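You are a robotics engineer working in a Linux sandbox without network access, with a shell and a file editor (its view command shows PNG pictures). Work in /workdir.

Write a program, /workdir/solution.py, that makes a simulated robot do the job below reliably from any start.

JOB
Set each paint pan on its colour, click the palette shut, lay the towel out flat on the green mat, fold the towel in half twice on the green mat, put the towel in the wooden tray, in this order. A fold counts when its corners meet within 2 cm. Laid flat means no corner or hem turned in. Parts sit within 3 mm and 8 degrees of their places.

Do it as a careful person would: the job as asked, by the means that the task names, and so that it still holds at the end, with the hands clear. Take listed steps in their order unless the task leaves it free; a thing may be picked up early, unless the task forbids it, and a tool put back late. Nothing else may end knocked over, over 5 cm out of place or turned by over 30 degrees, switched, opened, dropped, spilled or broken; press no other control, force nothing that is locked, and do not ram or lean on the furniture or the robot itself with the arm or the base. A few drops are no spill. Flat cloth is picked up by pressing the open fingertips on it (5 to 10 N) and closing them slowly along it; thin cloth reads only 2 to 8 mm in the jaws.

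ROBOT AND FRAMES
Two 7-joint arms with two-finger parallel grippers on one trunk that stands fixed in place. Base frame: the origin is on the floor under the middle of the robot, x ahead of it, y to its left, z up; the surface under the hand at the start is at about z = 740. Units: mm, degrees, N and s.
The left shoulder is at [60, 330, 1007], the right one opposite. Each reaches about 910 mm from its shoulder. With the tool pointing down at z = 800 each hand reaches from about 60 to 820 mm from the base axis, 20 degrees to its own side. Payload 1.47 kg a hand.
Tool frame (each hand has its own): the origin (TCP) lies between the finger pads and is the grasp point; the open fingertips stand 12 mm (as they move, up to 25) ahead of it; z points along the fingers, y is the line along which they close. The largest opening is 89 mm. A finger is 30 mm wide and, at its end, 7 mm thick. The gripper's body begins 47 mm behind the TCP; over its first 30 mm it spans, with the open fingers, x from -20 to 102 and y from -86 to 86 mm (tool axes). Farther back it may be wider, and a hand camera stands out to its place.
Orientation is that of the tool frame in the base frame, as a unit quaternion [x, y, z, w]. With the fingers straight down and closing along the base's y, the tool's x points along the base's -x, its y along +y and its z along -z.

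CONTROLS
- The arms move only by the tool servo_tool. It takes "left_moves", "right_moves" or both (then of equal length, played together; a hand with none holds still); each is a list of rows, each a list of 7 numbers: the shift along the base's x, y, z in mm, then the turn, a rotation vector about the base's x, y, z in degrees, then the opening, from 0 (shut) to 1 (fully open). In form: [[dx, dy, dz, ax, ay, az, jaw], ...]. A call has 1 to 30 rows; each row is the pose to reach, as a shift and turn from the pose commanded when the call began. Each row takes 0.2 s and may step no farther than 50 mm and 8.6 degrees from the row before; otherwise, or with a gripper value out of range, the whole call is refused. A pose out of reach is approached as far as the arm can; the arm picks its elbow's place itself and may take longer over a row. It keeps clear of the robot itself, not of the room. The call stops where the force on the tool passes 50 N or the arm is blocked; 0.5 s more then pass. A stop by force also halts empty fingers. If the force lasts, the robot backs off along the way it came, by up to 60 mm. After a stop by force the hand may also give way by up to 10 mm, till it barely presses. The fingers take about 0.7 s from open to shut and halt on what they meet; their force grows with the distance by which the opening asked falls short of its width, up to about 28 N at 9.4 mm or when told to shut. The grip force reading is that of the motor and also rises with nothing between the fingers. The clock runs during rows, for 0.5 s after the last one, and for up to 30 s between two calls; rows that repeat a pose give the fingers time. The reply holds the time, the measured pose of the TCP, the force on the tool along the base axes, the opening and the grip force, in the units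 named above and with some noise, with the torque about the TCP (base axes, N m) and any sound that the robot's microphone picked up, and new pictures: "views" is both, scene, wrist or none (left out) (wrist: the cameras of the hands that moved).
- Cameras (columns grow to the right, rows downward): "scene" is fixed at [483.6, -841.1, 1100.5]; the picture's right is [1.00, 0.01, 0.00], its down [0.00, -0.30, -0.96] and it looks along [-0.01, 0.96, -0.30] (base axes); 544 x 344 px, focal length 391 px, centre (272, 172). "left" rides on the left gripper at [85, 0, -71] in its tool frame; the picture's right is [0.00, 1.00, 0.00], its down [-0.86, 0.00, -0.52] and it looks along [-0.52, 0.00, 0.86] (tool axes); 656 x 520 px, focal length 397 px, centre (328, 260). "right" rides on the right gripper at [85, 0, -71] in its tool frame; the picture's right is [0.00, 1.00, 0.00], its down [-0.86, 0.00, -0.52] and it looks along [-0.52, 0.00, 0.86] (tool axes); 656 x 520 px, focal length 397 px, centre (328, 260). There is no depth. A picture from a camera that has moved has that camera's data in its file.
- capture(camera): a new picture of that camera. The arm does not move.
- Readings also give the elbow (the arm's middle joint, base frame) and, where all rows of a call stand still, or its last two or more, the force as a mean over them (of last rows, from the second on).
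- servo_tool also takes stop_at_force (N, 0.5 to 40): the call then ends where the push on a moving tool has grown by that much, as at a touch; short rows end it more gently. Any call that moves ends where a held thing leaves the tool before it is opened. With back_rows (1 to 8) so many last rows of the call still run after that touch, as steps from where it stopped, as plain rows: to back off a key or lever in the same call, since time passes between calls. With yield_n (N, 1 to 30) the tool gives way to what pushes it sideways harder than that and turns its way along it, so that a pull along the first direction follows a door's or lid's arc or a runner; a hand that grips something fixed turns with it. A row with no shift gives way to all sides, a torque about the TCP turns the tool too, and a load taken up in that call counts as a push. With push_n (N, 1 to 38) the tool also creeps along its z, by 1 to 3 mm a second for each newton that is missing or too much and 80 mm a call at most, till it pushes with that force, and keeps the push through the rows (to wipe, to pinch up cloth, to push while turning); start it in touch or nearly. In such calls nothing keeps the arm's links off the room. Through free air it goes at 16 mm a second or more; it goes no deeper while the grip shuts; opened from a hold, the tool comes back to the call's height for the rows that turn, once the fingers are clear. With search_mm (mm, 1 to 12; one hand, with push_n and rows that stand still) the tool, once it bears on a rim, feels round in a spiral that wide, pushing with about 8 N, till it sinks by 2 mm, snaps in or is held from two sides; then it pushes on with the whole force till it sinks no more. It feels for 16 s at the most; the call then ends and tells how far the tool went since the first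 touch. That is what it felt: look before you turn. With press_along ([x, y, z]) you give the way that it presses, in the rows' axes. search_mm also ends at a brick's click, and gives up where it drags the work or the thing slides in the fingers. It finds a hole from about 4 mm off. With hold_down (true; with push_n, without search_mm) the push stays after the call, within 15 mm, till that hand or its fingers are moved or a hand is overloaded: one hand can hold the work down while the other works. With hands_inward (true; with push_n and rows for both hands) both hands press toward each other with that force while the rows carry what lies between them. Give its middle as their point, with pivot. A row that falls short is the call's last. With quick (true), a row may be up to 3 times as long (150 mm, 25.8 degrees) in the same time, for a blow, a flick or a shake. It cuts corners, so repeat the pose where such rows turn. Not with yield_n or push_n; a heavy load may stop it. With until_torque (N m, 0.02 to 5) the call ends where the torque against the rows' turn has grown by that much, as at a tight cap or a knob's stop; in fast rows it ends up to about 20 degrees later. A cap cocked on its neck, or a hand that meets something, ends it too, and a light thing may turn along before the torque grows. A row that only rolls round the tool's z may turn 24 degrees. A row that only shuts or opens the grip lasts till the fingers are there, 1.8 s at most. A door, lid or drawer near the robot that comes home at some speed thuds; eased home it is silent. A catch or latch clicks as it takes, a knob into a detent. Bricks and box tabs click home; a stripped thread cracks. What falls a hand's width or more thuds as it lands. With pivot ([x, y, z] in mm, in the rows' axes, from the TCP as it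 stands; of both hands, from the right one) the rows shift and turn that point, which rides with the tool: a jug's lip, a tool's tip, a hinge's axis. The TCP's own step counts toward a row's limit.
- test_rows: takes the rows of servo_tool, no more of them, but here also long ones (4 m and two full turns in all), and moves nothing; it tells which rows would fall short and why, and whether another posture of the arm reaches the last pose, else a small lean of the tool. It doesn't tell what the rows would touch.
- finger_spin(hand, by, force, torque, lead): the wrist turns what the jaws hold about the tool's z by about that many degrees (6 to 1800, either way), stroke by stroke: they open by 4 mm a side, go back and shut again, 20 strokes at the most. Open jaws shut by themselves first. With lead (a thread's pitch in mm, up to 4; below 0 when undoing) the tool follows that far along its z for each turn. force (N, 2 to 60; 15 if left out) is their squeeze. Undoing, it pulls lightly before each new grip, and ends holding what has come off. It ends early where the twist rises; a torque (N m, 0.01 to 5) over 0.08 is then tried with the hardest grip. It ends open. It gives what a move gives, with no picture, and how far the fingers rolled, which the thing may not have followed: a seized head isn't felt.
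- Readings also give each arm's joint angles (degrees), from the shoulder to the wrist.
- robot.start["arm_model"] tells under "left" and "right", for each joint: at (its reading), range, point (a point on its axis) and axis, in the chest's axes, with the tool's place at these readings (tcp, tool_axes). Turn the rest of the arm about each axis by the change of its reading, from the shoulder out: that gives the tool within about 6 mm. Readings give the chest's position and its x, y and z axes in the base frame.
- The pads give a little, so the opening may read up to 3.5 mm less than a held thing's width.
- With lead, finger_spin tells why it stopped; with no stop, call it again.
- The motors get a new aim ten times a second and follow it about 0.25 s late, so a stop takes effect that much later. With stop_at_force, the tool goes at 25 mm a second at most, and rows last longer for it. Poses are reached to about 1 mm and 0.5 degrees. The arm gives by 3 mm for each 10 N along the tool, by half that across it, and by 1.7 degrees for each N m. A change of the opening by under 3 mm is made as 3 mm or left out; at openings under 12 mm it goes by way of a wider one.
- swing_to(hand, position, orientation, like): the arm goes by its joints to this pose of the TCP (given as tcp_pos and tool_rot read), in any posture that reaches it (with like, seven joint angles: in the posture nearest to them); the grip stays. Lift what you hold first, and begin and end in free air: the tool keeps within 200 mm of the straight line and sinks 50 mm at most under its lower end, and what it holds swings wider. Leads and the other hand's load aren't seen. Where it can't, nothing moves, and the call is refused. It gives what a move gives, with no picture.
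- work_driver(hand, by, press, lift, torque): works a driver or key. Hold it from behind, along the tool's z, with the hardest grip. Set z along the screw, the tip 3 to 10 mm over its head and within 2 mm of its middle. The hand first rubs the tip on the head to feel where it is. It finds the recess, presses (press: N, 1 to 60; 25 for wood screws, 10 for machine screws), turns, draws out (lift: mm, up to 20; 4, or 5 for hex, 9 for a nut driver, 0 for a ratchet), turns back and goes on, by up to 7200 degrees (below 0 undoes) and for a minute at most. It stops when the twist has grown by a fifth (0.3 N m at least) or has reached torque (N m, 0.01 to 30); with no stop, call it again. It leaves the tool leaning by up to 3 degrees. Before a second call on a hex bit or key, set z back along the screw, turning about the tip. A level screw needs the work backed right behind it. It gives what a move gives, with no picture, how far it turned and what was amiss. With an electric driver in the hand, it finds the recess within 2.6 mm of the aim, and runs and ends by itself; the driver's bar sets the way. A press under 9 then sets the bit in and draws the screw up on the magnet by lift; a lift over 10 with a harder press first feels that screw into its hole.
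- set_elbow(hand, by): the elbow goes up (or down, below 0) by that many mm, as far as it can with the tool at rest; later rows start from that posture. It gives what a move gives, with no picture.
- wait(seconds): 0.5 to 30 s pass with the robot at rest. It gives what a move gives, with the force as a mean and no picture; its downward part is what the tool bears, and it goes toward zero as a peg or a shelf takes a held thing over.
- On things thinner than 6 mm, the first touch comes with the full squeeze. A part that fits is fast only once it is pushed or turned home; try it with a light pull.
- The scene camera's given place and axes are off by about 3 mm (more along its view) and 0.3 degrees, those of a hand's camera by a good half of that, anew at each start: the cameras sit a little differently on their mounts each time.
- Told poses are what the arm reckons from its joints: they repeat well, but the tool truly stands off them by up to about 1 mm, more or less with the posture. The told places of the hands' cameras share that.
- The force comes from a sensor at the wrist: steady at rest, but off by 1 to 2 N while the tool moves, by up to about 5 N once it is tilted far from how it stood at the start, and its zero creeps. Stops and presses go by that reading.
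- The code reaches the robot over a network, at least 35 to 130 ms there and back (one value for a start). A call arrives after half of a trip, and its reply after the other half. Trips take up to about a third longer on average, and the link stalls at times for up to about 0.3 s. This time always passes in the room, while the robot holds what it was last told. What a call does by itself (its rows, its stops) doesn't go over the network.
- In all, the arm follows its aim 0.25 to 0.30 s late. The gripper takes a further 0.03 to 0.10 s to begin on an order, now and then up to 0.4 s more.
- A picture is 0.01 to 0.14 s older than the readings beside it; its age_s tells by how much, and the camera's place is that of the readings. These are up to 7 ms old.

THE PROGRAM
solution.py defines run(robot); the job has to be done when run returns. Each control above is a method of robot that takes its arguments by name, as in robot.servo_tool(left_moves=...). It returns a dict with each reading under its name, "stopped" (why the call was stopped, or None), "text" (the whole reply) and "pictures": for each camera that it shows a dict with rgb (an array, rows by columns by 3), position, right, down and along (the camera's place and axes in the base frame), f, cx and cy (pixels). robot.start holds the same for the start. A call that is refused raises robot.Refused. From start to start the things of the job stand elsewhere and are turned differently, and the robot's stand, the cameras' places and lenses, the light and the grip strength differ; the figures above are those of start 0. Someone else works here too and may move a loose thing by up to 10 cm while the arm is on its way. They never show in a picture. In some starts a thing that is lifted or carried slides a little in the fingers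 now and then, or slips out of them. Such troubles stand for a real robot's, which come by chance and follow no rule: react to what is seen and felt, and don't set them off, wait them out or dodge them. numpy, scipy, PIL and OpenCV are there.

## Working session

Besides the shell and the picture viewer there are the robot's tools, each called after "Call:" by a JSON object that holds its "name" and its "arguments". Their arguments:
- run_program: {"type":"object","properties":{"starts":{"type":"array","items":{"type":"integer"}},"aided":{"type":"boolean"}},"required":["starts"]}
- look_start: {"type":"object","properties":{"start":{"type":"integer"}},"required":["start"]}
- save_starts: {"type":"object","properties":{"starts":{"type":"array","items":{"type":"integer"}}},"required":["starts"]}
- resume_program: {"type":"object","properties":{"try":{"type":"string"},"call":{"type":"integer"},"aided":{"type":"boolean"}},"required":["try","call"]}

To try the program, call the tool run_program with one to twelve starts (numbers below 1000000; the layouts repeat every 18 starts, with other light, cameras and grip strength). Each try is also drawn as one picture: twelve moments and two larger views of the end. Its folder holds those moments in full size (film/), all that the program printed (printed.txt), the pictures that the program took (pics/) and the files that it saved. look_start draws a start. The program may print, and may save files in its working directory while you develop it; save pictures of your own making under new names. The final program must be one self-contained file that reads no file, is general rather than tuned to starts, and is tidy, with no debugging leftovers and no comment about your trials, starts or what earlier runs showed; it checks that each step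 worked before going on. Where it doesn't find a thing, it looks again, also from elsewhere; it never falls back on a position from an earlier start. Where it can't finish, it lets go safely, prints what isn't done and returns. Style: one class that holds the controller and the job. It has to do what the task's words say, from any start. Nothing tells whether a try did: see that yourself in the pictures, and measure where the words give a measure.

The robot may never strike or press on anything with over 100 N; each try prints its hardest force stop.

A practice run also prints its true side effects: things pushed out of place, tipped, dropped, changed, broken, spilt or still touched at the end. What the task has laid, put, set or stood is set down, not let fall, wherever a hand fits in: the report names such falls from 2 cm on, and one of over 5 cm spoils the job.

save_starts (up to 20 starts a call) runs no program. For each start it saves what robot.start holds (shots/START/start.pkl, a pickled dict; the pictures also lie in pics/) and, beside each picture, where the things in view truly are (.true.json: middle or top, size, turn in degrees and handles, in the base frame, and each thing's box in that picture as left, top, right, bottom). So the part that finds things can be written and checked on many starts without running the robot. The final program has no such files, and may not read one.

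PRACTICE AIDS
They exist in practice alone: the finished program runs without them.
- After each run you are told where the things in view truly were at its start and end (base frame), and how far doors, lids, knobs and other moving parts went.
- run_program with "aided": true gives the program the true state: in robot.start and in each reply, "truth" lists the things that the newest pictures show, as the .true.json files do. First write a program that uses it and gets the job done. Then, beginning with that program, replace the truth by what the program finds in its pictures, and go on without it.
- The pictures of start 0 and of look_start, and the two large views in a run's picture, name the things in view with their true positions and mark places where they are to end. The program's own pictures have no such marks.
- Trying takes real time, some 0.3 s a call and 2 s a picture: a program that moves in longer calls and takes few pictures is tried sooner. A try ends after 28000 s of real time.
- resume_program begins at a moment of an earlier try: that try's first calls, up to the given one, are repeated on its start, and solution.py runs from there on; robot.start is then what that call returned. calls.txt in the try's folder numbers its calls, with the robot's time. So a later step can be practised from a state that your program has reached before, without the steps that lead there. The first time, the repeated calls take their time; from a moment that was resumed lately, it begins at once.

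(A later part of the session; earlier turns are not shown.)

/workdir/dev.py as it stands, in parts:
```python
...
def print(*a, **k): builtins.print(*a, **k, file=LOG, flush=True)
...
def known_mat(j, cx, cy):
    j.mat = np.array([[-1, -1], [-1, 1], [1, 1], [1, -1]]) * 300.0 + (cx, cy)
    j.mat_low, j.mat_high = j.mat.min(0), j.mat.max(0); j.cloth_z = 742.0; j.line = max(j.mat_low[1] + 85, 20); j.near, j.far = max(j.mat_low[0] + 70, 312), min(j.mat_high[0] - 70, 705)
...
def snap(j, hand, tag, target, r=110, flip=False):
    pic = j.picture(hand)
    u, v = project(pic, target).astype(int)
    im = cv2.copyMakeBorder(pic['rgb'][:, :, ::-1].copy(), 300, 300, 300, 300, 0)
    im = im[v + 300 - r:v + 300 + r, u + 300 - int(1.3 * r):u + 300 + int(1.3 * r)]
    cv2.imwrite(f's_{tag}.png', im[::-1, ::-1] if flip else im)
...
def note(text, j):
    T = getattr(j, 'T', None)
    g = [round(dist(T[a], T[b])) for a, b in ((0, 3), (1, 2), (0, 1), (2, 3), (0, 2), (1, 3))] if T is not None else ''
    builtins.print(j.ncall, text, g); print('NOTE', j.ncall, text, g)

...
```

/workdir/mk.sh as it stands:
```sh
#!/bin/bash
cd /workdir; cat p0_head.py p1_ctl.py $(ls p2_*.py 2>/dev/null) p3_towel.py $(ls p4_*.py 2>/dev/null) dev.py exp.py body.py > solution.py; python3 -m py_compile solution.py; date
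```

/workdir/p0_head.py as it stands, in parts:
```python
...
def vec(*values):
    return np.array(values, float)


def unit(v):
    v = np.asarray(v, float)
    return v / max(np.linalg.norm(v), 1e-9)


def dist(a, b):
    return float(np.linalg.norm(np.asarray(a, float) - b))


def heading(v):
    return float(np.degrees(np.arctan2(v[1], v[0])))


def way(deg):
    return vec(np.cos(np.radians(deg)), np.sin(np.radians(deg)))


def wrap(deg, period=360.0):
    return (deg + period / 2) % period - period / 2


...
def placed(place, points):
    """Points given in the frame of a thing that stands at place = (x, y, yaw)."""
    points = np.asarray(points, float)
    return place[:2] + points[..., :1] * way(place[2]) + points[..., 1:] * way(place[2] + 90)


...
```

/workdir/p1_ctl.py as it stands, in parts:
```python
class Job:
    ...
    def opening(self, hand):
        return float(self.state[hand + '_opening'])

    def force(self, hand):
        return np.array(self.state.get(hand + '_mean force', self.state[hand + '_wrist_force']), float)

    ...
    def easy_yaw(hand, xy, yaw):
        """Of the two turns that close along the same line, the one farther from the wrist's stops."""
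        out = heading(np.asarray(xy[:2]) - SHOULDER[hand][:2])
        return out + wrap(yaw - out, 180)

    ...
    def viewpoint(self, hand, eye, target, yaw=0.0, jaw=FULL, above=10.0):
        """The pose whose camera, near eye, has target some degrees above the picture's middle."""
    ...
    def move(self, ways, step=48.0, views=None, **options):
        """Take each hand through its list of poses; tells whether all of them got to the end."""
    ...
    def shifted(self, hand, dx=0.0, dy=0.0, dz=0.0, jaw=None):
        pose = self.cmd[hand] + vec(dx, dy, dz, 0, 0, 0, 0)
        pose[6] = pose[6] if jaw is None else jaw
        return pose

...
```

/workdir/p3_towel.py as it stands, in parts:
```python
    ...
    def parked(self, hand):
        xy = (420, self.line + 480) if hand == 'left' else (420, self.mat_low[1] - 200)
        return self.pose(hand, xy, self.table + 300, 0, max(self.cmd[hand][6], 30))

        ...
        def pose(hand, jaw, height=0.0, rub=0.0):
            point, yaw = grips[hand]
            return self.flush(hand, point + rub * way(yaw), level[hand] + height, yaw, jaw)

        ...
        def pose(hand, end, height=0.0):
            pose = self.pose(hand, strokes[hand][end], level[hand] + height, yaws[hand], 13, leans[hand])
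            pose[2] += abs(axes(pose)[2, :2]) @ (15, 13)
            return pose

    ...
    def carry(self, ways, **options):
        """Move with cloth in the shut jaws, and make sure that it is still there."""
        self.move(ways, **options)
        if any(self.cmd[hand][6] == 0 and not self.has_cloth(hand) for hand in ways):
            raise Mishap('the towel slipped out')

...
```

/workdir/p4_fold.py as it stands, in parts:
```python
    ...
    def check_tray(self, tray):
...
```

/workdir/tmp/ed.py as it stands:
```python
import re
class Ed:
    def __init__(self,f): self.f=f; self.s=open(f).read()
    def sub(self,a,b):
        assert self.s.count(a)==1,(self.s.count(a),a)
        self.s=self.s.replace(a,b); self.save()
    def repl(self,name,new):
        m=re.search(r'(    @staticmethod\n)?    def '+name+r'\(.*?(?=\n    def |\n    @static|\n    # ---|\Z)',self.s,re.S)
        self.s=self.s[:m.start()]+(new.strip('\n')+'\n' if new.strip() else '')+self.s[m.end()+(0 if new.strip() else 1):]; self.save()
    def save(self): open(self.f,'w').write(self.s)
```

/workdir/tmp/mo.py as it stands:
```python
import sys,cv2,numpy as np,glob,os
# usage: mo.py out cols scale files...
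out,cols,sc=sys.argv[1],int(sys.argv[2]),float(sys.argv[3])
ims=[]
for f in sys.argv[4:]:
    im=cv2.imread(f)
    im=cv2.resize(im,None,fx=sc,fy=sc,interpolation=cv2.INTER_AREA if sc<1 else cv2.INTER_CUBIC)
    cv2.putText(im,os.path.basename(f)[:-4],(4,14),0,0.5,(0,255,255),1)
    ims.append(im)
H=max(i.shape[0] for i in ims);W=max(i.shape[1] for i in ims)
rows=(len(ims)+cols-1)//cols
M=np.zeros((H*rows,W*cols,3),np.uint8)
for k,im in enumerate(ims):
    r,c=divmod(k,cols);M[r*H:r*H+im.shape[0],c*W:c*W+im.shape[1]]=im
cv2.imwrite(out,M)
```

Call:
{"name": "resume_program", "arguments": {"try": "069_start11", "call": 122, "aided": true}}

```text
start 11: the program ran to its end; ended at 323 s after 14 calls; force stops 0; side effects: paint towel is still touched; picture: runs/070_start11/film.png
truly, at the start (base frame, mm): pocket palette middle [465.0, -210.0, 745.0], turned -90.0 degrees; paint pan middle [527.0, -108.0, 747.0], turned -81.0 degrees; paint pan middle [525.0, -167.0, 747.0], turned -105.0 degrees; paint pan middle [534.0, -267.0, 747.0], turned -88.0 degrees; paint pan middle [456.0, -343.0, 747.0], turned -176.0 degrees; paint pan middle [591.0, -148.0, 747.0], turned -103.0 degrees; paint pan middle [613.0, -202.0, 747.0], turned -90.0 degrees; paint pan middle [532.0, -215.0, 747.0], turned -140.0 degrees; palette lid middle [604.0, -334.0, 750.0], turned 9.0 degrees; towel middle [776.0, -204.0, 758.0], its own corners [[776.0, -160.0, 747.0], [831.0, -310.0, 741.0], [779.0, -236.0, 769.0], [701.0, -89.0, 743.0]], 25% lying open; green mat top [490.0, 205.0, 742.0], turned 90.0 degrees; cloth tray top [318.0, -250.0, 745.0], turned -90.0 degrees; wooden tray middle [318.0, -250.0, 752.0], turned -90.0 degrees
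truly, at the end (base frame, mm): pocket palette middle [465.0, -210.0, 745.0], turned -90.0 degrees; paint pan middle [527.0, -108.0, 747.0], turned -81.0 degrees; paint pan middle [525.0, -167.0, 747.0], turned -105.0 degrees; paint pan middle [534.0, -267.0, 747.0], turned -88.0 degrees; paint pan middle [456.0, -343.0, 747.0], turned -176.0 degrees; paint pan middle [591.0, -148.0, 747.0], turned -103.0 degrees; paint pan middle [613.0, -202.0, 747.0], turned -90.0 degrees; palette lid middle [604.0, -334.0, 750.0], turned 9.0 degrees; towel middle [522.0, 231.0, 749.0], its own corners [[529.0, 342.0, 747.0], [538.0, 346.0, 743.0], [537.0, 344.0, 745.0], [533.0, 342.0, 747.0]], 24% lying open; green mat top [490.0, 205.0, 742.0], turned 90.0 degrees; cloth tray top [318.0, -250.0, 745.0], turned -90.0 degrees; fabric stamp middle [242.0, 565.0, 766.0], turned -76.0 degrees
4 28.6 [-0.8 -1.   3.5] 0.1 
5 13.6 [-1.2 -0.5  3.4] 3.6 
6 4.1 [-0.6 -1.2  3.6] 5.3 
7 4.1 [-0.7 -1.4  3.3] 5.5 
8 3.7 [-0.26 -0.15  0.19] 4.2 [4, 3, 11, 5, 8, 8]
```

```bash
cd /workdir && python3 tmp/mo.py tmp/m.png 3 2.4 $(ls -v runs/070_start11/s_*.png)
```

```text
(no output)
```

View /workdir/tmp/m.png

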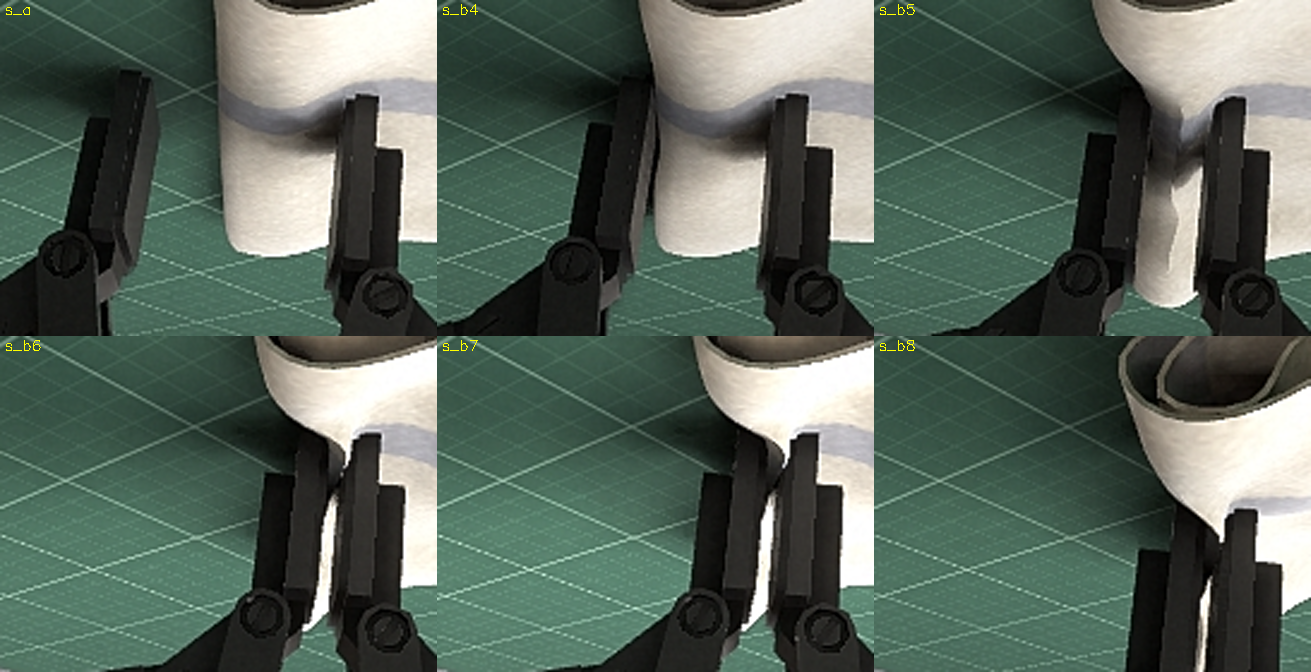

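```bash
cd /workdir && python3 - <<'EOF'
import re,glob
for f in sorted(glob.glob('runs/06[49]_*/log.txt')):
    L=open(f).read().split('\n'); out=[]
    for i,l in enumerate(L):
        if l.startswith('PINCH'):
            hands=[h[0] for h in re.findall(r"'(\w+)'",l)]
            calls=[x for x in L[max(0,i-4):i] if x.startswith('[')][-2:]+[x for x in L[i:i+12] if x.startswith('[')][:3]
            for h in hands:
                s=[]
                for c in calls:
                    m=re.search(r' '+h+r' (?:\S+ ){6}(\S+) F\[[^]]*\] g(\d+)',c)
                    if m: s.append(f'{m[1]}/{m[2]}')
                out.append(h+' '+' '.join(s))
    print(f[5:16], ' | '.join(out))
EOF
sed -n '/^\[5 /,/^\[8 /p' runs/070_start11/log.txt | cut -c1-200; grep -i 'grip\|finger' runs/070_start11/printed.txt | head
```

```text
064_start10 r 4/28 4/29 4/28 4/28 4/28
064_start2/ r 3.2/3 3.2/2 3.2/3 3.2/3 3.2/3 | r 2.4/6 2.4/5 2.4/5 2.4/4 2.4/4
064_start4/ r 2.5/23 2.9/23 2.5/23 2.5/23 2.5/23 | r 3.2/4 2.9/3 2.9/2 2.9/3 2.9/2
064_start6/ r 12/26 12/27 12/27 12.4/26 12.4/26 | l 2.4/3 1.6/26 1.2/27 1.2/27 1.2/27
064_start7/ r 3.5/28 2.8/28 2.8/28 2.5/29 2.5/28 | r 2/28 2/28 2/29 2/28 2/28
064_start9/ r 4/3 2.8/27 2.8/27 2.8/27 2.8/27 | r 2.8/4 2.4/4 2.4/3 2.4/3 2.4/3
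069_start10 r 5.1/4 3.6/28 3.6/28 3.6/28 3.6/28 | l 4/3 2.1/28 2.1/28 2.1/28 2.1/27 | r 1.5/28 1.5/28 1.5/28 1.5/28 1.5/28 | r 7.2/12 2.5/28 2.5/28 2.5/28 2.5/28 | r 2.5/28 2.5/28 2.5/28 2.5/28 2.5/28 | r 3.6/4 2.1/28 2.1/28 2.1/28 2.1/27 | r 3.2/4 3.2/3 3.2/3 3.2/3 3.2/2 | l 3.6/3 2.5/27 2.5/28 2.5/27 21.7/0 | r 2.5/29 2.5/28 2.5/28 2.5/28
069_start11 r 13.9/28 13.9/27 13.9/28 11.6/28 11.6/28 | r 3.7/12 3.1/12 3.1/13 3.1/12 3.1/12 | l 3.1/3 2/28 2/28 2/28 2/28 | l 2.7/6 2.7/6 2.7/6 2.7/6 22.4/0 | r 2.4/28 2.4/28 2.4/28 2.4/28
069_start13 r 2.3/28 2.3/28 2.3/28 2.3/28 | r 3.2/3 2/28 2/28 2/28 2/28 | l 2.3/28 2.3/28 2.3/28 2.3/28 21.5/0 | r 2.3/28 2.3/28 2.3/28 2.3/28
069_start8/ r 4.8/6 2.6/23 2.6/23 2.6/23 2.6/23 | r 3.2/2 1.9/23 1.9/22 1.9/23 1.9/23 | l 2.9/5 2.9/5 2.9/4 2.9/5 22.1/0 | r 2.9/4 2.9/4 2.9/4 2.9/4 | r 4.8/4 3.5/2 2.9/23 2.9/23 2.9/23 | r 3.8/23 3.8/23 3.8/23 3.8/23 3.8/23 | r 2.6/23 2.6/22 2.6/23 2.6/23 2.6/23 | r 46.1/0 0/18 44.2/0 89/0 40/0 | r 2.9/6 2.6/5 2.6/6 2.6/5 | r 7/5 2.6/23 2.6/23 1.9/23 1.9/23 | r 7.7/20 3.2/9 3.2/10 2.9/9 2.9/10
[5 servo t=318.7 +1.6 real 9] r 461.6 169.8 770.3 136.8 2.6 2.4 13.6 F[-1.2,-0.5,3.4] g4 q[48,44,3,87,-4,45,-83]
NOTE 5 13.6 [-1.2 -0.5  3.4] 3.6 
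[6 servo t=320.0 +1.3 real 6] r 466 175.1 770.2 136.8 2.4 2.4 4.1 F[-0.6,-1.2,3.6] g5 q[48,45,3,84,-4,46,-83]
NOTE 6 4.1 [-0.6 -1.2  3.6] 5.3 
[7 servo t=321.3 +1.3 real 5] r 466.1 175.3 770.2 136.8 2.4 2.4 4.1 F[-0.7,-1.4,3.3] g6 q[48,45,3,84,-4,46,-83]
NOTE 7 4.1 [-0.7 -1.4  3.3] 5.5 
[8 servo t=322.6 +1.3 real 6] r 466.1 175.9 789.1 136.8 2.4 2.4 3.7 F[-0.3,-0.2,0.2] g4 q[48,44,3,84,-4,48,-83]
```

```bash
cd /workdir && python3 - <<'EOF'
import sys; sys.path.insert(0,'tmp')
from ed import Ed
e=Ed('p4_fold.py')
e.repl('tow','''
    def bite_crease(self, crease, yaw, depth):
        """Hold the folded towel down with one fingertip and sweep its crease up against it with the other."""
        turned, inner = self.easy_yaw('right', crease, yaw + 90), crease + depth * way(yaw)

        def bite(jaw, height, rub=0.0):
            return self.pose('right', inner - jaw / 2 * way(yaw) + rub * way(yaw + 90), self.cloth_z + height + 1.6,
                             turned, jaw, lean=200 / (max(jaw, 13) + 5) * way(yaw))

        span = depth + 16
        self.move({'right': [bite(span, height) for height in (80, 25, 8, 0, 0, 0)], 'left': self.parked('left')},
                  step=[48] + [30] * 5)
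        height = -np.clip(0.3 * (4 - self.force('right')[2]), -4, 2)
        jaws = (*np.linspace(span, 13, int(span / 8)), 0, 0, 0, 0)
        self.carry({'right': [bite(jaw, height, 0.6 * (-1) ** k) for k, jaw in enumerate(jaws)]})
        self.carry({'right': [self.shifted('right', dz=15)] * 3})
        note(f'CREASE {self.opening("right")} {self.state["right_finger_force"]}', self)
        return inner

    def tow(self, inner, yaw, tray):
        """Tow the folded towel by its crease, with its corners trailing, off the mat and into the tray."""
        turned = self.cmd['right'][3]

        def towing(xy, height, back, lean):
            return self.pose('right', xy, self.cloth_z + height, turned + wrap(back - yaw), 0, lean=lean * way(back))

        ends = [inner + 130 * way(yaw), placed(tray, (140, 0))]
        bend = dist(*ends) / 2.6
        tail = interpolate.CubicHermiteSpline((0, 1), ends, [-3 * bend * way(yaw), -3 * bend * way(tray[2])])
        self.carry({'right': [towing(tail(t) + 130 * unit(tail(t, 1)), min(60, 20 + 160 * t), heading(-tail(t, 1)),
                                     min(40, 10 + 96 * t)) for t in np.linspace(0, 1, 9)]}, step=36, views='wrist')
        note(f'TOW {self.opening("right")} {self.state["right_finger_force"]}', self)
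        self.carry({'right': [towing(placed(tray, (run, 0)), height, tray[2], lean)
                              for run, height, lean in ((-24, 50, 40), (-68, 22, 35), (-68, 15, 35))]}, step=24)
        loose, back = self.shifted('right', jaw=16), -way(tray[2])
        self.move({'right': [loose, loose, loose + vec(*(18 * back), 22, 0, 0, 0, 0),
                             loose + vec(*(45 * back), 90, 0, 0, 0, 0)]}, step=[20, 20, 15, 40])
''')
EOF
cat > body.py <<'EOF'

def run(robot):
    j = Job(robot); self = j
    known_mat(j, 490, 205); j.grey = vec(0.02, -0.1)
    yaw = 46.85
    crease = vec(451.1, 160.7) - 3.5 * way(yaw)
    tray = vec(316.6, -253.4, 90)
    j.tow(j.bite_crease(crease, yaw, 40), yaw, tray)
    j.check_tray(tray)
    note('DONE', j)
EOF
grep -h '^grey' runs/069_start11/log.txt; ./mk.sh
```

```text
grey [-0.02631712 -0.02817106]
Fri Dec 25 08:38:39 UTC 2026
```

Call:
{"name": "resume_program", "arguments": {"try": "069_start11", "call": 122, "aided": true}}

```text
start 11: the program crashed; ended at 342 s after 10 calls; force stops 0; side effects: none; picture: runs/071_start11/film.png
truly, at the start (base frame, mm): pocket palette middle [465.0, -210.0, 745.0], turned -90.0 degrees; paint pan middle [527.0, -108.0, 747.0], turned -81.0 degrees; paint pan middle [525.0, -167.0, 747.0], turned -105.0 degrees; paint pan middle [534.0, -267.0, 747.0], turned -88.0 degrees; paint pan middle [456.0, -343.0, 747.0], turned -176.0 degrees; paint pan middle [591.0, -148.0, 747.0], turned -103.0 degrees; paint pan middle [613.0, -202.0, 747.0], turned -90.0 degrees; paint pan middle [532.0, -215.0, 747.0], turned -140.0 degrees; palette lid middle [604.0, -334.0, 750.0], turned 9.0 degrees; towel middle [776.0, -204.0, 758.0], its own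 corners [[776.0, -160.0, 747.0], [831.0, -310.0, 741.0], [779.0, -236.0, 769.0], [701.0, -89.0, 743.0]], 25% lying open; green mat top [490.0, 205.0, 742.0], turned 90.0 degrees; cloth tray top [318.0, -250.0, 745.0], turned -90.0 degrees; wooden tray middle [318.0, -250.0, 752.0], turned -90.0 degrees
truly, at the end (base frame, mm): pocket palette middle [465.0, -210.0, 745.0], turned -90.0 degrees; paint pan middle [527.0, -108.0, 747.0], turned -81.0 degrees; paint pan middle [525.0, -167.0, 747.0], turned -105.0 degrees; paint pan middle [534.0, -267.0, 747.0], turned -88.0 degrees; paint pan middle [456.0, -343.0, 747.0], turned -176.0 degrees; paint pan middle [591.0, -148.0, 747.0], turned -103.0 degrees; paint pan middle [613.0, -202.0, 747.0], turned -90.0 degrees; paint pan middle [532.0, -215.0, 747.0], turned -140.0 degrees; palette lid middle [604.0, -334.0, 750.0], turned 9.0 degrees; towel middle [321.0, -246.0, 749.0], its own corners [[248.0, -165.0, 749.0], [264.0, -136.0, 746.0], [265.0, -138.0, 748.0], [252.0, -158.0, 749.0]], 27% lying open; green mat top [490.0, 205.0, 742.0], turned 90.0 degrees; cloth tray top [318.0, -250.0, 745.0], turned -90.0 degrees; wooden tray middle [318.0, -250.0, 752.0], turned -90.0 degrees; folded t-shirt middle [510.0, 662.0, 771.0], turned -89.0 degrees; fabric stamp middle [242.0, 565.0, 766.0], turned -76.0 degrees; stamp holder middle [325.0, 665.0, 750.0], turned -90.0 degrees
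3 CREASE 11.6 25.1 
4 TOW 3.7 28.0 [11, 4, 38, 24, 35, 27]
Traceback (most recent call last):
  File "solution.py", line 1511, in run
    j.check_tray(tray)
    ~~~~~~~~~~~~^^^^^^
  File "solution.py", line 1404, in check_tray
    raise Mishap('the towel does not lie folded in the tray')
<run_path>.Mishap: the towel does not lie folded in the tray
```

```bash
cd /workdir && python3 tmp/mo.py tmp/m.png 2 1 $(ls -v runs/071_start11/pics/*right.png | tail -2); sed 's/ q\[[^]]*\]//g; s/real [0-9]*//' runs/071_start11/log.txt | cut -c1-200
```

```text
[1 servo t=308.9 +6.1 ] l 418.7 500.3 1053.4 -0.1 -0.2 0.2 88.7 F[0.3,0.1,0.2] g0 r 456.1 165 765.6 136.6 2.3 2.3 56.4 F[0.2,-0.2,1.1] g1
[2 servo t=311.7 +2.8 ] r 472.6 183.1 769.1 137.1 7.4 7.8 11.9 F[-0.4,-1.4,4.4] g27
[3 servo t=312.9 +1.2 ] r 472.3 183.4 781.4 137 7.4 7.8 11.6 F[0.3,-0.7,-0.3] g25
NOTE 3 CREASE 11.6 25.1 
[4 servo t=317.2 +4.3 ] r 315.4 -259.8 820.6 179.8 0.3 39.9 3.7 F[1.6,0.0,-1.4] g28
    TOWEL [[246, -103, 771], [260, -82, 743], [260, -85, 745], [250, -100, 761]] 0.23 822.0 [11, 4, 38, 24, 35, 27]
NOTE 4 TOW 3.7 28.0 [11, 4, 38, 24, 35, 27]
[5 servo t=319.1 +1.9 ] r 316.9 -336.6 777.6 179.9 -0.1 34.8 4.1 F[1.1,0.3,2.7] g28
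[6 servo t=321.1 +2.0 ] r 316 -381.5 867.4 179.9 0 34.7 16 F[0.9,-0.2,-1.1] g0
[7 servo t=323.9 +2.8 ] r 427.6 -273.1 1020 102.2 0.1 6.1 28.9 F[0.2,-0.3,0.0] g0 right hand out of reach, approached as far as the arm can: row 11 (row
[8 swing t=334.2 +10.3 ] r 427.6 -272.7 1019.7 102.1 0 6 28.9 F[0.4,0.1,-0.1] g0
[9 servo t=337.4 +3.2 ] r 340.1 -253.6 1065.3 -0.1 31 -0 88.7 F[0.3,-2.1,-0.9] g0
    TOWEL [[248, -165, 749], [264, -136, 746], [265, -138, 748], [252, -158, 749]] 0.27 769.0 [8, 3, 33, 24, 32, 25]
[10 swing t=342.0 +4.6 ] r 340.1 -253.2 1065.4 -0.2 30.9 -0.1 88.7 F[0.6,-2.2,-1.3] g0
in tray 41040 [-114.2 -123.5] [149.8 104.5]
```

View /workdir/tmp/m.png

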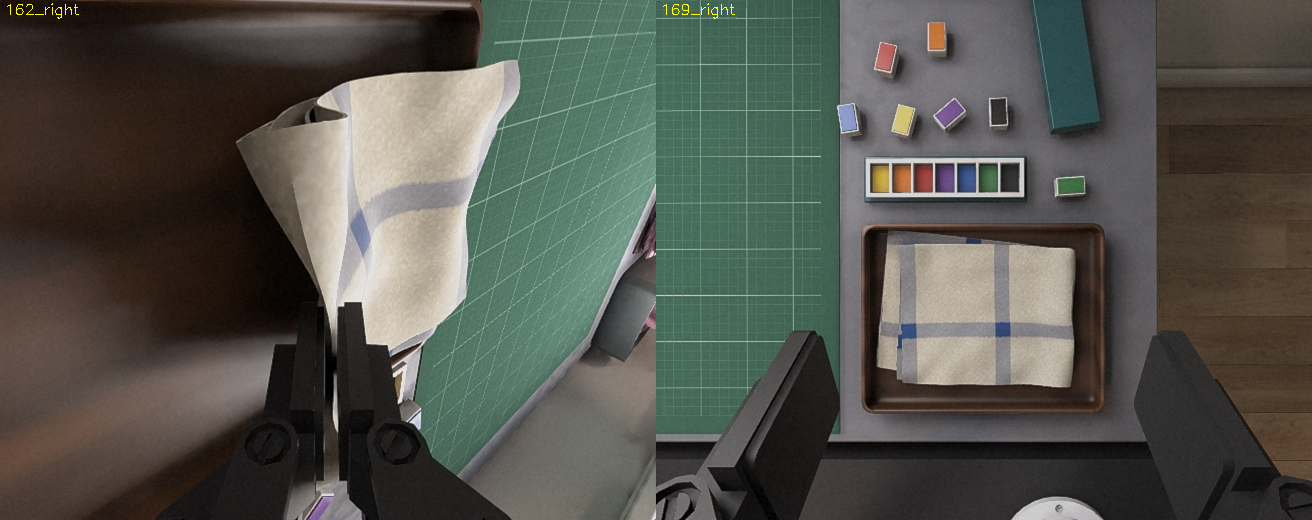

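```bash
cd /workdir && sed -i 's/int(span \/ 8)), 0, 0, 0, 0)/int(span \/ 5)), 0, 0, 0, 0)/' p4_fold.py && cat > body.py <<'EOF'

def run(robot):
    j = Job(robot); self = j
    known_mat(j, 490, 205); j.grey = vec(-0.026, -0.028)
    yaw = 46.85
    crease = vec(451.1, 160.7) - 3.5 * way(yaw)
    tray = vec(316.6, -253.4, 90)
    j.tow(j.bite_crease(crease, yaw, 25), yaw, tray)
    j.check_tray(tray)
    note('DONE', j)
EOF
./mk.sh
```

```text
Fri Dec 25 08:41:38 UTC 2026
```

Call:
{"name": "resume_program", "arguments": {"try": "069_start11", "call": 122, "aided": true}}

```text
start 11: the program ran to its end; ended at 330 s after 9 calls; force stops 0; side effects: none; picture: runs/072_start11/film.png
truly, at the start (base frame, mm): pocket palette middle [465.0, -210.0, 745.0], turned -90.0 degrees; paint pan middle [527.0, -108.0, 747.0], turned -81.0 degrees; paint pan middle [525.0, -167.0, 747.0], turned -105.0 degrees; paint pan middle [534.0, -267.0, 747.0], turned -88.0 degrees; paint pan middle [456.0, -343.0, 747.0], turned -176.0 degrees; paint pan middle [591.0, -148.0, 747.0], turned -103.0 degrees; paint pan middle [613.0, -202.0, 747.0], turned -90.0 degrees; paint pan middle [532.0, -215.0, 747.0], turned -140.0 degrees; palette lid middle [604.0, -334.0, 750.0], turned 9.0 degrees; towel middle [776.0, -204.0, 758.0], its own corners [[776.0, -160.0, 747.0], [831.0, -310.0, 741.0], [779.0, -236.0, 769.0], [701.0, -89.0, 743.0]], 25% lying open; green mat top [490.0, 205.0, 742.0], turned 90.0 degrees; cloth tray top [318.0, -250.0, 745.0], turned -90.0 degrees; wooden tray middle [318.0, -250.0, 752.0], turned -90.0 degrees
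truly, at the end (base frame, mm): pocket palette middle [465.0, -210.0, 745.0], turned -90.0 degrees; paint pan middle [527.0, -108.0, 747.0], turned -81.0 degrees; paint pan middle [525.0, -167.0, 747.0], turned -105.0 degrees; paint pan middle [534.0, -267.0, 747.0], turned -88.0 degrees; paint pan middle [456.0, -343.0, 747.0], turned -176.0 degrees; paint pan middle [591.0, -148.0, 747.0], turned -103.0 degrees; paint pan middle [613.0, -202.0, 747.0], turned -90.0 degrees; paint pan middle [532.0, -215.0, 747.0], turned -140.0 degrees; palette lid middle [604.0, -334.0, 750.0], turned 9.0 degrees; towel middle [316.0, -236.0, 749.0], its own corners [[228.0, -166.0, 746.0], [248.0, -140.0, 746.0], [249.0, -141.0, 748.0], [242.0, -141.0, 749.0]], 27% lying open; green mat top [490.0, 205.0, 742.0], turned 90.0 degrees; cloth tray top [318.0, -250.0, 745.0], turned -90.0 degrees; wooden tray middle [318.0, -250.0, 752.0], turned -90.0 degrees; folded t-shirt middle [510.0, 662.0, 771.0], turned -89.0 degrees; fabric stamp middle [242.0, 565.0, 766.0], turned -76.0 degrees; stamp holder middle [325.0, 665.0, 750.0], turned -90.0 degrees
3 CREASE 4.4 4.3 
4 TOW 4.1 3.9 [27, 2, 34, 7, 32, 8]
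9 DONE [29, 2, 33, 7, 33, 7]
```

```bash
cd /workdir && sed 's/real [0-9]*//' runs/072_start11/log.txt | cut -c1-300
```

```text
[1 servo t=308.1 +5.3 ] l 419.8 500.5 1051.8 0.1 -0.2 0.2 88.7 F[0.2,0.1,0.2] g0 q[-9,-16,-13,119,-4,76,-21] r 450.9 160.5 768.7 136.9 3.3 3 40.8 F[0.1,-0.3,1.6] g0 q[49,41,3,92,-3,41,-82]
[2 servo t=311.1 +3.0 ] r 463.6 173.8 772.2 137 7.9 8.2 4.8 F[-1.5,-1.8,7.0] g5 q[49,40,2,95,-5,32,-81]
[3 servo t=313.1 +2.0 ] r 462.8 172.3 782.8 137 7.7 7.9 4.4 F[0.3,-0.5,-0.5] g4 q[49,39,2,96,-5,33,-81]
NOTE 3 CREASE 4.4 4.3 
[4 servo t=317.3 +4.2 ] r 315.6 -258.4 821.3 180.1 0.1 40.2 4.1 F[1.2,0.1,-1.7] g4 q[55,-74,-93,165,-50,52,-158]
    TOWEL [[229, -98, 759], [249, -76, 743], [249, -77, 745], [242, -78, 746]] 0.24 826.0 [27, 2, 34, 7, 32, 8]
NOTE 4 TOW 4.1 3.9 [27, 2, 34, 7, 32, 8]
[5 servo t=319.1 +1.8 ] r 316.2 -336.4 777.9 180 0.3 35.1 4.1 F[0.8,0.1,-1.1] g3 q[50,-72,-99,159,-55,57,-167]
[6 servo t=321.3 +2.2 ] r 317 -380.9 867.9 180 0.3 35 16 F[0.9,-0.1,-1.0] g0 q[44,-80,-79,152,-42,76,-167]
[7 servo t=324.9 +3.6 ] r 446.4 -254 1045.2 90.2 0 -0.2 30.3 F[0.1,0.1,0.3] g0 q[60,-23,-40,120,-15,77,-65]
[8 swing t=326.6 +1.7 ] r 446.5 -253.7 1044.9 90.2 0 0 30.3 F[0.0,-0.1,0.1] g0 q[11,-16,0,121,0,75,-78]
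[9 servo t=329.6 +3.0 ] r 340.6 -253.3 1065.5 -0.1 30.9 -0.3 88.7 F[0.5,-2.3,-1.2] g0 q[-3,-68,17,156,14,59,3]
    TOWEL [[228, -166, 746], [248, -140, 746], [249, -141, 748], [242, -141, 749]] 0.27 766.0 [29, 2, 33, 7, 33, 7]
in tray 25776 [-91.68 -80.12] [98.32 87.88]
NOTE 9 DONE [29, 2, 33, 7, 33, 7]
```

```bash
cd /workdir && cat > body.py <<'EOF'

def run(robot):
    j = Job(robot); self = j
    known_mat(j, 490, 205); j.grey = vec(-0.026, -0.028)
    yaw = 46.85
    crease = vec(451.1, 160.7) - 3.5 * way(yaw)
    tray = vec(316.6, -253.4, 90)
    inner = j.bite_crease(crease, yaw, 25)
    turned = j.cmd['right'][3]
    def towing(xy, height, back, lean):
        return self.pose('right', xy, self.cloth_z + height, turned + wrap(back - yaw), 0, lean=lean * way(back))
    ends = [inner + 130 * way(yaw), placed(tray, (140, 0))]
    bend = dist(*ends) / 2.6
    tail = interpolate.CubicHermiteSpline((0, 1), ends, [-3 * bend * way(yaw), -3 * bend * way(tray[2])])
    path = [towing(tail(t) + 130 * unit(tail(t, 1)), min(60, 20 + 160 * t), heading(-tail(t, 1)), min(40, 10 + 96 * t)) for t in np.linspace(0, 1, 9)]
    for k in (0, 1, 2, 4, 6, 8):
        tip = path[k][:2]
        eye = j.viewpoint('left', vec(tip[0] + 20, max(tip[1] + 330, 250), 980), vec(tip[0] + 30, tip[1] + 60, 760), yaw=0, above=0)
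        self.carry({'right': path[max(k - (k > 2), 0):k + 1], 'left': eye}, step=36, views='wrist')
        note(f'{k} {j.opening("right")} {j.T.round().tolist()}', j)
        snap(j, 'left', f'{k}', vec(tip[0] + 40, tip[1] + 60, 770), 120)
EOF
./mk.sh
```

```text
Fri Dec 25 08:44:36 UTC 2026
```

Call:
{"name": "resume_program", "arguments": {"try": "069_start11", "call": 122, "aided": true}}

```text
start 11: the program ran to its end; ended at 324 s after 9 calls; force stops 0; side effects: paint towel is still touched; picture: runs/073_start11/film.png
truly, at the start (base frame, mm): pocket palette middle [465.0, -210.0, 745.0], turned -90.0 degrees; paint pan middle [527.0, -108.0, 747.0], turned -81.0 degrees; paint pan middle [525.0, -167.0, 747.0], turned -105.0 degrees; paint pan middle [534.0, -267.0, 747.0], turned -88.0 degrees; paint pan middle [456.0, -343.0, 747.0], turned -176.0 degrees; paint pan middle [591.0, -148.0, 747.0], turned -103.0 degrees; paint pan middle [613.0, -202.0, 747.0], turned -90.0 degrees; paint pan middle [532.0, -215.0, 747.0], turned -140.0 degrees; palette lid middle [604.0, -334.0, 750.0], turned 9.0 degrees; towel middle [776.0, -204.0, 758.0], its own corners [[776.0, -160.0, 747.0], [831.0, -310.0, 741.0], [779.0, -236.0, 769.0], [701.0, -89.0, 743.0]], 25% lying open; green mat top [490.0, 205.0, 742.0], turned 90.0 degrees; cloth tray top [318.0, -250.0, 745.0], turned -90.0 degrees; wooden tray middle [318.0, -250.0, 752.0], turned -90.0 degrees
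truly, at the end (base frame, mm): pocket palette middle [465.0, -210.0, 745.0], turned -90.0 degrees; paint pan middle [527.0, -108.0, 747.0], turned -81.0 degrees; paint pan middle [525.0, -167.0, 747.0], turned -105.0 degrees; paint pan middle [534.0, -267.0, 747.0], turned -88.0 degrees; paint pan middle [456.0, -343.0, 747.0], turned -176.0 degrees; paint pan middle [591.0, -148.0, 747.0], turned -103.0 degrees; paint pan middle [613.0, -202.0, 747.0], turned -90.0 degrees; paint pan middle [532.0, -215.0, 747.0], turned -140.0 degrees; palette lid middle [604.0, -334.0, 750.0], turned 9.0 degrees; towel middle [368.0, 48.0, 760.0], its own corners [[329.0, 152.0, 743.0], [363.0, 160.0, 743.0], [362.0, 158.0, 745.0], [356.0, 160.0, 746.0]], 24% lying open; green mat top [490.0, 205.0, 742.0], turned 90.0 degrees; wooden tray middle [318.0, -250.0, 752.0], turned -90.0 degrees; fabric stamp middle [242.0, 565.0, 766.0], turned -76.0 degrees; stamp holder middle [325.0, 665.0, 750.0], turned -90.0 degrees
3 CREASE 3.1 27.4 
4 0 3.1 [[514.0, 347.0, 746.0], [538.0, 350.0, 743.0], [536.0, 349.0, 745.0], [531.0, 352.0, 746.0]] [18, 3, 24, 6, 22, 8]
5 1 3.1 [[463.0, 299.0, 745.0], [489.0, 301.0, 743.0], [487.0, 300.0, 745.0], [482.0, 303.0, 745.0]] [19, 3, 26, 6, 24, 8]
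6 2 2.7 [[408.0, 244.0, 743.0], [437.0, 245.0, 743.0], [436.0, 244.0, 745.0], [430.0, 248.0, 746.0]] [23, 2, 29, 7, 28, 8]
7 4 2.7 [[375.0, 214.0, 743.0], [407.0, 216.0, 743.0], [406.0, 215.0, 745.0], [400.0, 218.0, 746.0]] [25, 2, 32, 7, 31, 8]
8 6 2.7 [[350.0, 186.0, 743.0], [385.0, 189.0, 743.0], [384.0, 188.0, 745.0], [378.0, 191.0, 746.0]] [29, 2, 35, 7, 34, 8]
9 8 2.7 [[329.0, 152.0, 743.0], [363.0, 160.0, 743.0], [362.0, 158.0, 745.0], [356.0, 160.0, 746.0]] [28, 3, 35, 6, 34, 8]
```

```bash
cd /workdir && python3 - <<'EOF'
import cv2,glob
fs=sorted(glob.glob('runs/073_start11/pics/*right.png'))[-6:]
for k,f in enumerate(fs): cv2.imwrite(f'tmp/c{k}.png', cv2.imread(f)[90:400,130:530][::1])
for k,f in enumerate(sorted(glob.glob('runs/073_start11/s_*.png'))): cv2.imwrite(f'tmp/d{k}.png', cv2.resize(cv2.imread(f),(400,310)))
EOF
python3 tmp/mo.py tmp/m.png 6 0.8 tmp/c[0-5].png tmp/d[0-5].png
```

```text
(no output)
```

View /workdir/tmp/m.png

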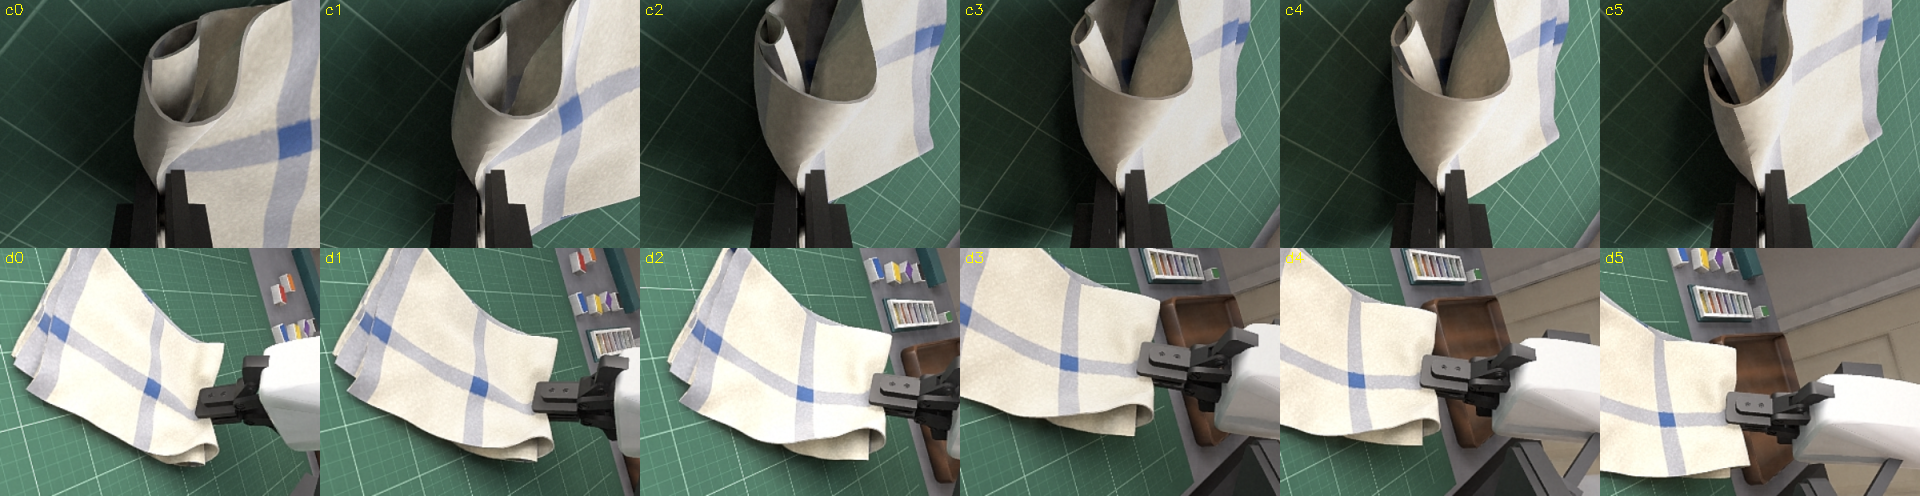

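```bash
cd /workdir && sed -i 's/height = -np.clip(0.3 \* (4 - self.force(.right.)\[2\]), -4, 2)/height = -np.clip(0.5 * (9 - self.force("right")[2]), -4, 5)/; s/self.force("right")\[2\]), -4, 5/self.force('"'right'"')[2]), -4, 5/' p4_fold.py && grep -n 'height = -np' p4_fold.py && cat > body.py <<'EOF'

def run(robot):
    j = Job(robot); self = j
    known_mat(j, 490, 205); j.grey = vec(-0.026, -0.028)
    yaw = 46.85
    crease = vec(451.1, 160.7) - 3.5 * way(yaw)
    tray = vec(316.6, -253.4, 90)
    j.tow(j.bite_crease(crease, yaw, 28), yaw, tray)
    j.check_tray(tray)
    note('DONE', j)
EOF
./mk.sh
```

```text
119:        height = -np.clip(0.5 * (9 - self.force('right')[2]), -4, 5)
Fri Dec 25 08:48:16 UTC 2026
```

Call:
{"name": "resume_program", "arguments": {"try": "069_start11", "call": 122, "aided": true}}

```text
start 11: the program ran to its end; ended at 345 s after 10 calls; force stops 0; side effects: none; picture: runs/074_start11/film.png
truly, at the start (base frame, mm): pocket palette middle [465.0, -210.0, 745.0], turned -90.0 degrees; paint pan middle [527.0, -108.0, 747.0], turned -81.0 degrees; paint pan middle [525.0, -167.0, 747.0], turned -105.0 degrees; paint pan middle [534.0, -267.0, 747.0], turned -88.0 degrees; paint pan middle [456.0, -343.0, 747.0], turned -176.0 degrees; paint pan middle [591.0, -148.0, 747.0], turned -103.0 degrees; paint pan middle [613.0, -202.0, 747.0], turned -90.0 degrees; paint pan middle [532.0, -215.0, 747.0], turned -140.0 degrees; palette lid middle [604.0, -334.0, 750.0], turned 9.0 degrees; towel middle [776.0, -204.0, 758.0], its own corners [[776.0, -160.0, 747.0], [831.0, -310.0, 741.0], [779.0, -236.0, 769.0], [701.0, -89.0, 743.0]], 25% lying open; green mat top [490.0, 205.0, 742.0], turned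 90.0 degrees; cloth tray top [318.0, -250.0, 745.0], turned -90.0 degrees; wooden tray middle [318.0, -250.0, 752.0], turned -90.0 degrees
truly, at the end (base frame, mm): pocket palette middle [465.0, -210.0, 745.0], turned -90.0 degrees; paint pan middle [527.0, -108.0, 747.0], turned -81.0 degrees; paint pan middle [525.0, -167.0, 747.0], turned -105.0 degrees; paint pan middle [534.0, -267.0, 747.0], turned -88.0 degrees; paint pan middle [456.0, -343.0, 747.0], turned -176.0 degrees; paint pan middle [591.0, -148.0, 747.0], turned -103.0 degrees; paint pan middle [613.0, -202.0, 747.0], turned -90.0 degrees; paint pan middle [532.0, -215.0, 747.0], turned -140.0 degrees; palette lid middle [604.0, -334.0, 750.0], turned 9.0 degrees; towel middle [335.0, -241.0, 750.0], its own corners [[286.0, -148.0, 752.0], [284.0, -131.0, 755.0], [285.0, -132.0, 756.0], [292.0, -139.0, 753.0]], 26% lying open; green mat top [490.0, 205.0, 742.0], turned 90.0 degrees; cloth tray top [318.0, -250.0, 745.0], turned -90.0 degrees; wooden tray middle [318.0, -250.0, 752.0], turned -90.0 degrees; folded t-shirt middle [510.0, 662.0, 771.0], turned -89.0 degrees; fabric stamp middle [242.0, 565.0, 766.0], turned -76.0 degrees; stamp holder middle [325.0, 665.0, 750.0], turned -90.0 degrees
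3 CREASE 3.7 7.4 
4 TOW 3.1 6.5 [14, 2, 25, 12, 23, 14]
10 DONE [11, 2, 17, 10, 17, 11]
```

```bash
cd /workdir && sed 's/real [0-9]*//' runs/074_start11/log.txt | head -7 | cut -c1-300
```

```text
[1 servo t=308.9 +6.1 ] l 419.5 500.5 1052.2 0 0 0.3 88.7 F[0.3,0.1,0.1] g0 q[-9,-16,-13,119,-4,76,-21] r 452 161.1 767.8 136.7 2.7 2.8 44.5 F[0.5,-0.1,1.0] g0 q[48,42,3,91,-4,42,-82]
[2 servo t=311.9 +3.0 ] r 465.3 175.9 771.1 137.1 7.9 8.4 7.1 F[-1.7,-2.3,9.6] g17 q[48,41,3,95,-5,32,-82]
[3 servo t=313.1 +1.2 ] r 465 173.7 778.8 137 7.5 8 3.7 F[0.4,-0.0,0.7] g7 q[48,40,3,95,-5,33,-82]
NOTE 3 CREASE 3.7 7.4 
[4 servo t=318.1 +5.0 ] r 317 -260.3 821.7 180 0.1 39.9 3.1 F[0.7,0.0,-1.5] g6 q[115,-24,-138,141,-148,-41,-51]
    TOWEL [[285, -93, 764], [281, -80, 743], [281, -81, 745], [288, -89, 751]] 0.22 837.0 [14, 2, 25, 12, 23, 14]
NOTE 4 TOW 3.1 6.5 [14, 2, 25, 12, 23, 14]
```

```bash
cd /workdir && python3 - <<'EOF'
import sys; sys.path.insert(0,'tmp')
from ed import Ed
e=Ed('p4_fold.py')
e.repl('bite_crease','''
    def bite_crease(self, crease, yaw, depth):
        """Stand one fingertip before the folded towel's crease and slide the crease up against it with the other."""
        turned, stop = self.easy_yaw('right', crease, yaw + 90), crease - 8 * way(yaw)

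        def bite(jaw, height, rub=0.0):
            return self.pose('right', stop + jaw / 2 * way(yaw) + rub * way(yaw + 90), self.cloth_z + height + jaw / 32,
                             turned, jaw, lean=3.6 * way(yaw))

        span = depth + 8
        self.move({'right': [bite(span, height) for height in (80, 25, 8, 0, 0, 0)], 'left': self.parked('left')},
                  step=[48] + [30] * 5)
        height = -np.clip(0.5 * (5 - self.force('right')[2]), -4, 4)
        jaws = (*np.linspace(span, 13, int(span / 6)), 0, 0, 0, 0)
        self.carry({'right': [bite(jaw, height, 0.6 * (-1) ** k) for k, jaw in enumerate(jaws)]})
        self.carry({'right': [self.shifted('right', dz=15)] * 3}, views='wrist')
        note(f'CREASE {self.opening("right")} {self.state["right_finger_force"]}', self)
        return stop
''')
EOF
sed -i 's/yaw, 28)/yaw, 30)/' body.py; ./mk.sh
```

```text
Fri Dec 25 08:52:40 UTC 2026
```

Call:
{"name": "resume_program", "arguments": {"try": "069_start11", "call": 122, "aided": true}}

```text
start 11: the program ran to its end; ended at 344 s after 10 calls; force stops 0; side effects: none; picture: runs/075_start11/film.png
truly, at the start (base frame, mm): pocket palette middle [465.0, -210.0, 745.0], turned -90.0 degrees; paint pan middle [527.0, -108.0, 747.0], turned -81.0 degrees; paint pan middle [525.0, -167.0, 747.0], turned -105.0 degrees; paint pan middle [534.0, -267.0, 747.0], turned -88.0 degrees; paint pan middle [456.0, -343.0, 747.0], turned -176.0 degrees; paint pan middle [591.0, -148.0, 747.0], turned -103.0 degrees; paint pan middle [613.0, -202.0, 747.0], turned -90.0 degrees; paint pan middle [532.0, -215.0, 747.0], turned -140.0 degrees; palette lid middle [604.0, -334.0, 750.0], turned 9.0 degrees; towel middle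 [776.0, -204.0, 758.0], its own corners [[776.0, -160.0, 747.0], [831.0, -310.0, 741.0], [779.0, -236.0, 769.0], [701.0, -89.0, 743.0]], 25% lying open; green mat top [490.0, 205.0, 742.0], turned 90.0 degrees; cloth tray top [318.0, -250.0, 745.0], turned -90.0 degrees; wooden tray middle [318.0, -250.0, 752.0], turned -90.0 degrees
truly, at the end (base frame, mm): pocket palette middle [465.0, -210.0, 745.0], turned -90.0 degrees; paint pan middle [527.0, -108.0, 747.0], turned -81.0 degrees; paint pan middle [525.0, -167.0, 747.0], turned -105.0 degrees; paint pan middle [534.0, -267.0, 747.0], turned -88.0 degrees; paint pan middle [456.0, -343.0, 747.0], turned -176.0 degrees; paint pan middle [591.0, -148.0, 747.0], turned -103.0 degrees; paint pan middle [613.0, -202.0, 747.0], turned -90.0 degrees; paint pan middle [532.0, -215.0, 747.0], turned -140.0 degrees; palette lid middle [604.0, -334.0, 750.0], turned 9.0 degrees; towel middle [326.0, -242.0, 749.0], its own corners [[265.0, -155.0, 752.0], [262.0, -133.0, 746.0], [263.0, -135.0, 748.0], [267.0, -152.0, 751.0]], 27% lying open; green mat top [490.0, 205.0, 742.0], turned 90.0 degrees; cloth tray top [318.0, -250.0, 745.0], turned -90.0 degrees; wooden tray middle [318.0, -250.0, 752.0], turned -90.0 degrees; folded t-shirt middle [510.0, 662.0, 771.0], turned -89.0 degrees; fabric stamp middle [242.0, 565.0, 766.0], turned -76.0 degrees; stamp holder middle [325.0, 665.0, 750.0], turned -90.0 degrees
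3 CREASE 3.7 27.4 [4, 3, 20, 14, 17, 17]
4 TOW 3.7 28.2 [6, 3, 25, 18, 22, 21]
10 DONE [4, 3, 23, 18, 20, 20]
```

```bash
cd /workdir && sed 's/real [0-9]*//' runs/075_start11/log.txt | head -8 | cut -c1-300; python3 tmp/mo.py tmp/m.png 3 0.7 $(ls -v runs/075_start11/pics/*right.png | tail -3)
```

```text
[1 servo t=308.1 +5.3 ] l 419.6 500.5 1052.6 -0.2 0 0.1 88.7 F[0.2,0.0,0.1] g0 q[-9,-16,-13,119,-4,76,-22] r 455.4 165.2 768.3 136.7 2.7 2.4 38.4 F[0.0,-0.4,2.1] g0 q[48,43,3,89,-4,43,-82]
[2 servo t=310.7 +2.6 ] r 446.4 155 774.6 136.8 3.3 3.1 3.7 F[2.2,1.8,11.6] g28 q[48,39,3,95,-4,41,-82]
[3 servo t=312.7 +2.0 ] r 442.3 150.5 780.2 136.8 2.7 2.1 3.7 F[0.0,-0.1,0.1] g27 q[48,38,3,95,-4,42,-82]
    TOWEL [[510, 314, 748], [524, 327, 743], [522, 325, 745], [514, 314, 748]] 0.25 796.0 [4, 3, 20, 14, 17, 17]
NOTE 3 CREASE 3.7 27.4 [4, 3, 20, 14, 17, 17]
[4 servo t=317.7 +5.0 ] r 317.1 -260.4 822 179.9 0 40 3.7 F[1.2,0.1,-1.6] g28 q[115,-24,-138,141,-148,-41,-50]
    TOWEL [[262, -97, 762], [260, -81, 743], [260, -83, 745], [265, -96, 757]] 0.22 840.0 [6, 3, 25, 18, 22, 21]
NOTE 4 TOW 3.7 28.2 [6, 3, 25, 18, 22, 21]
```

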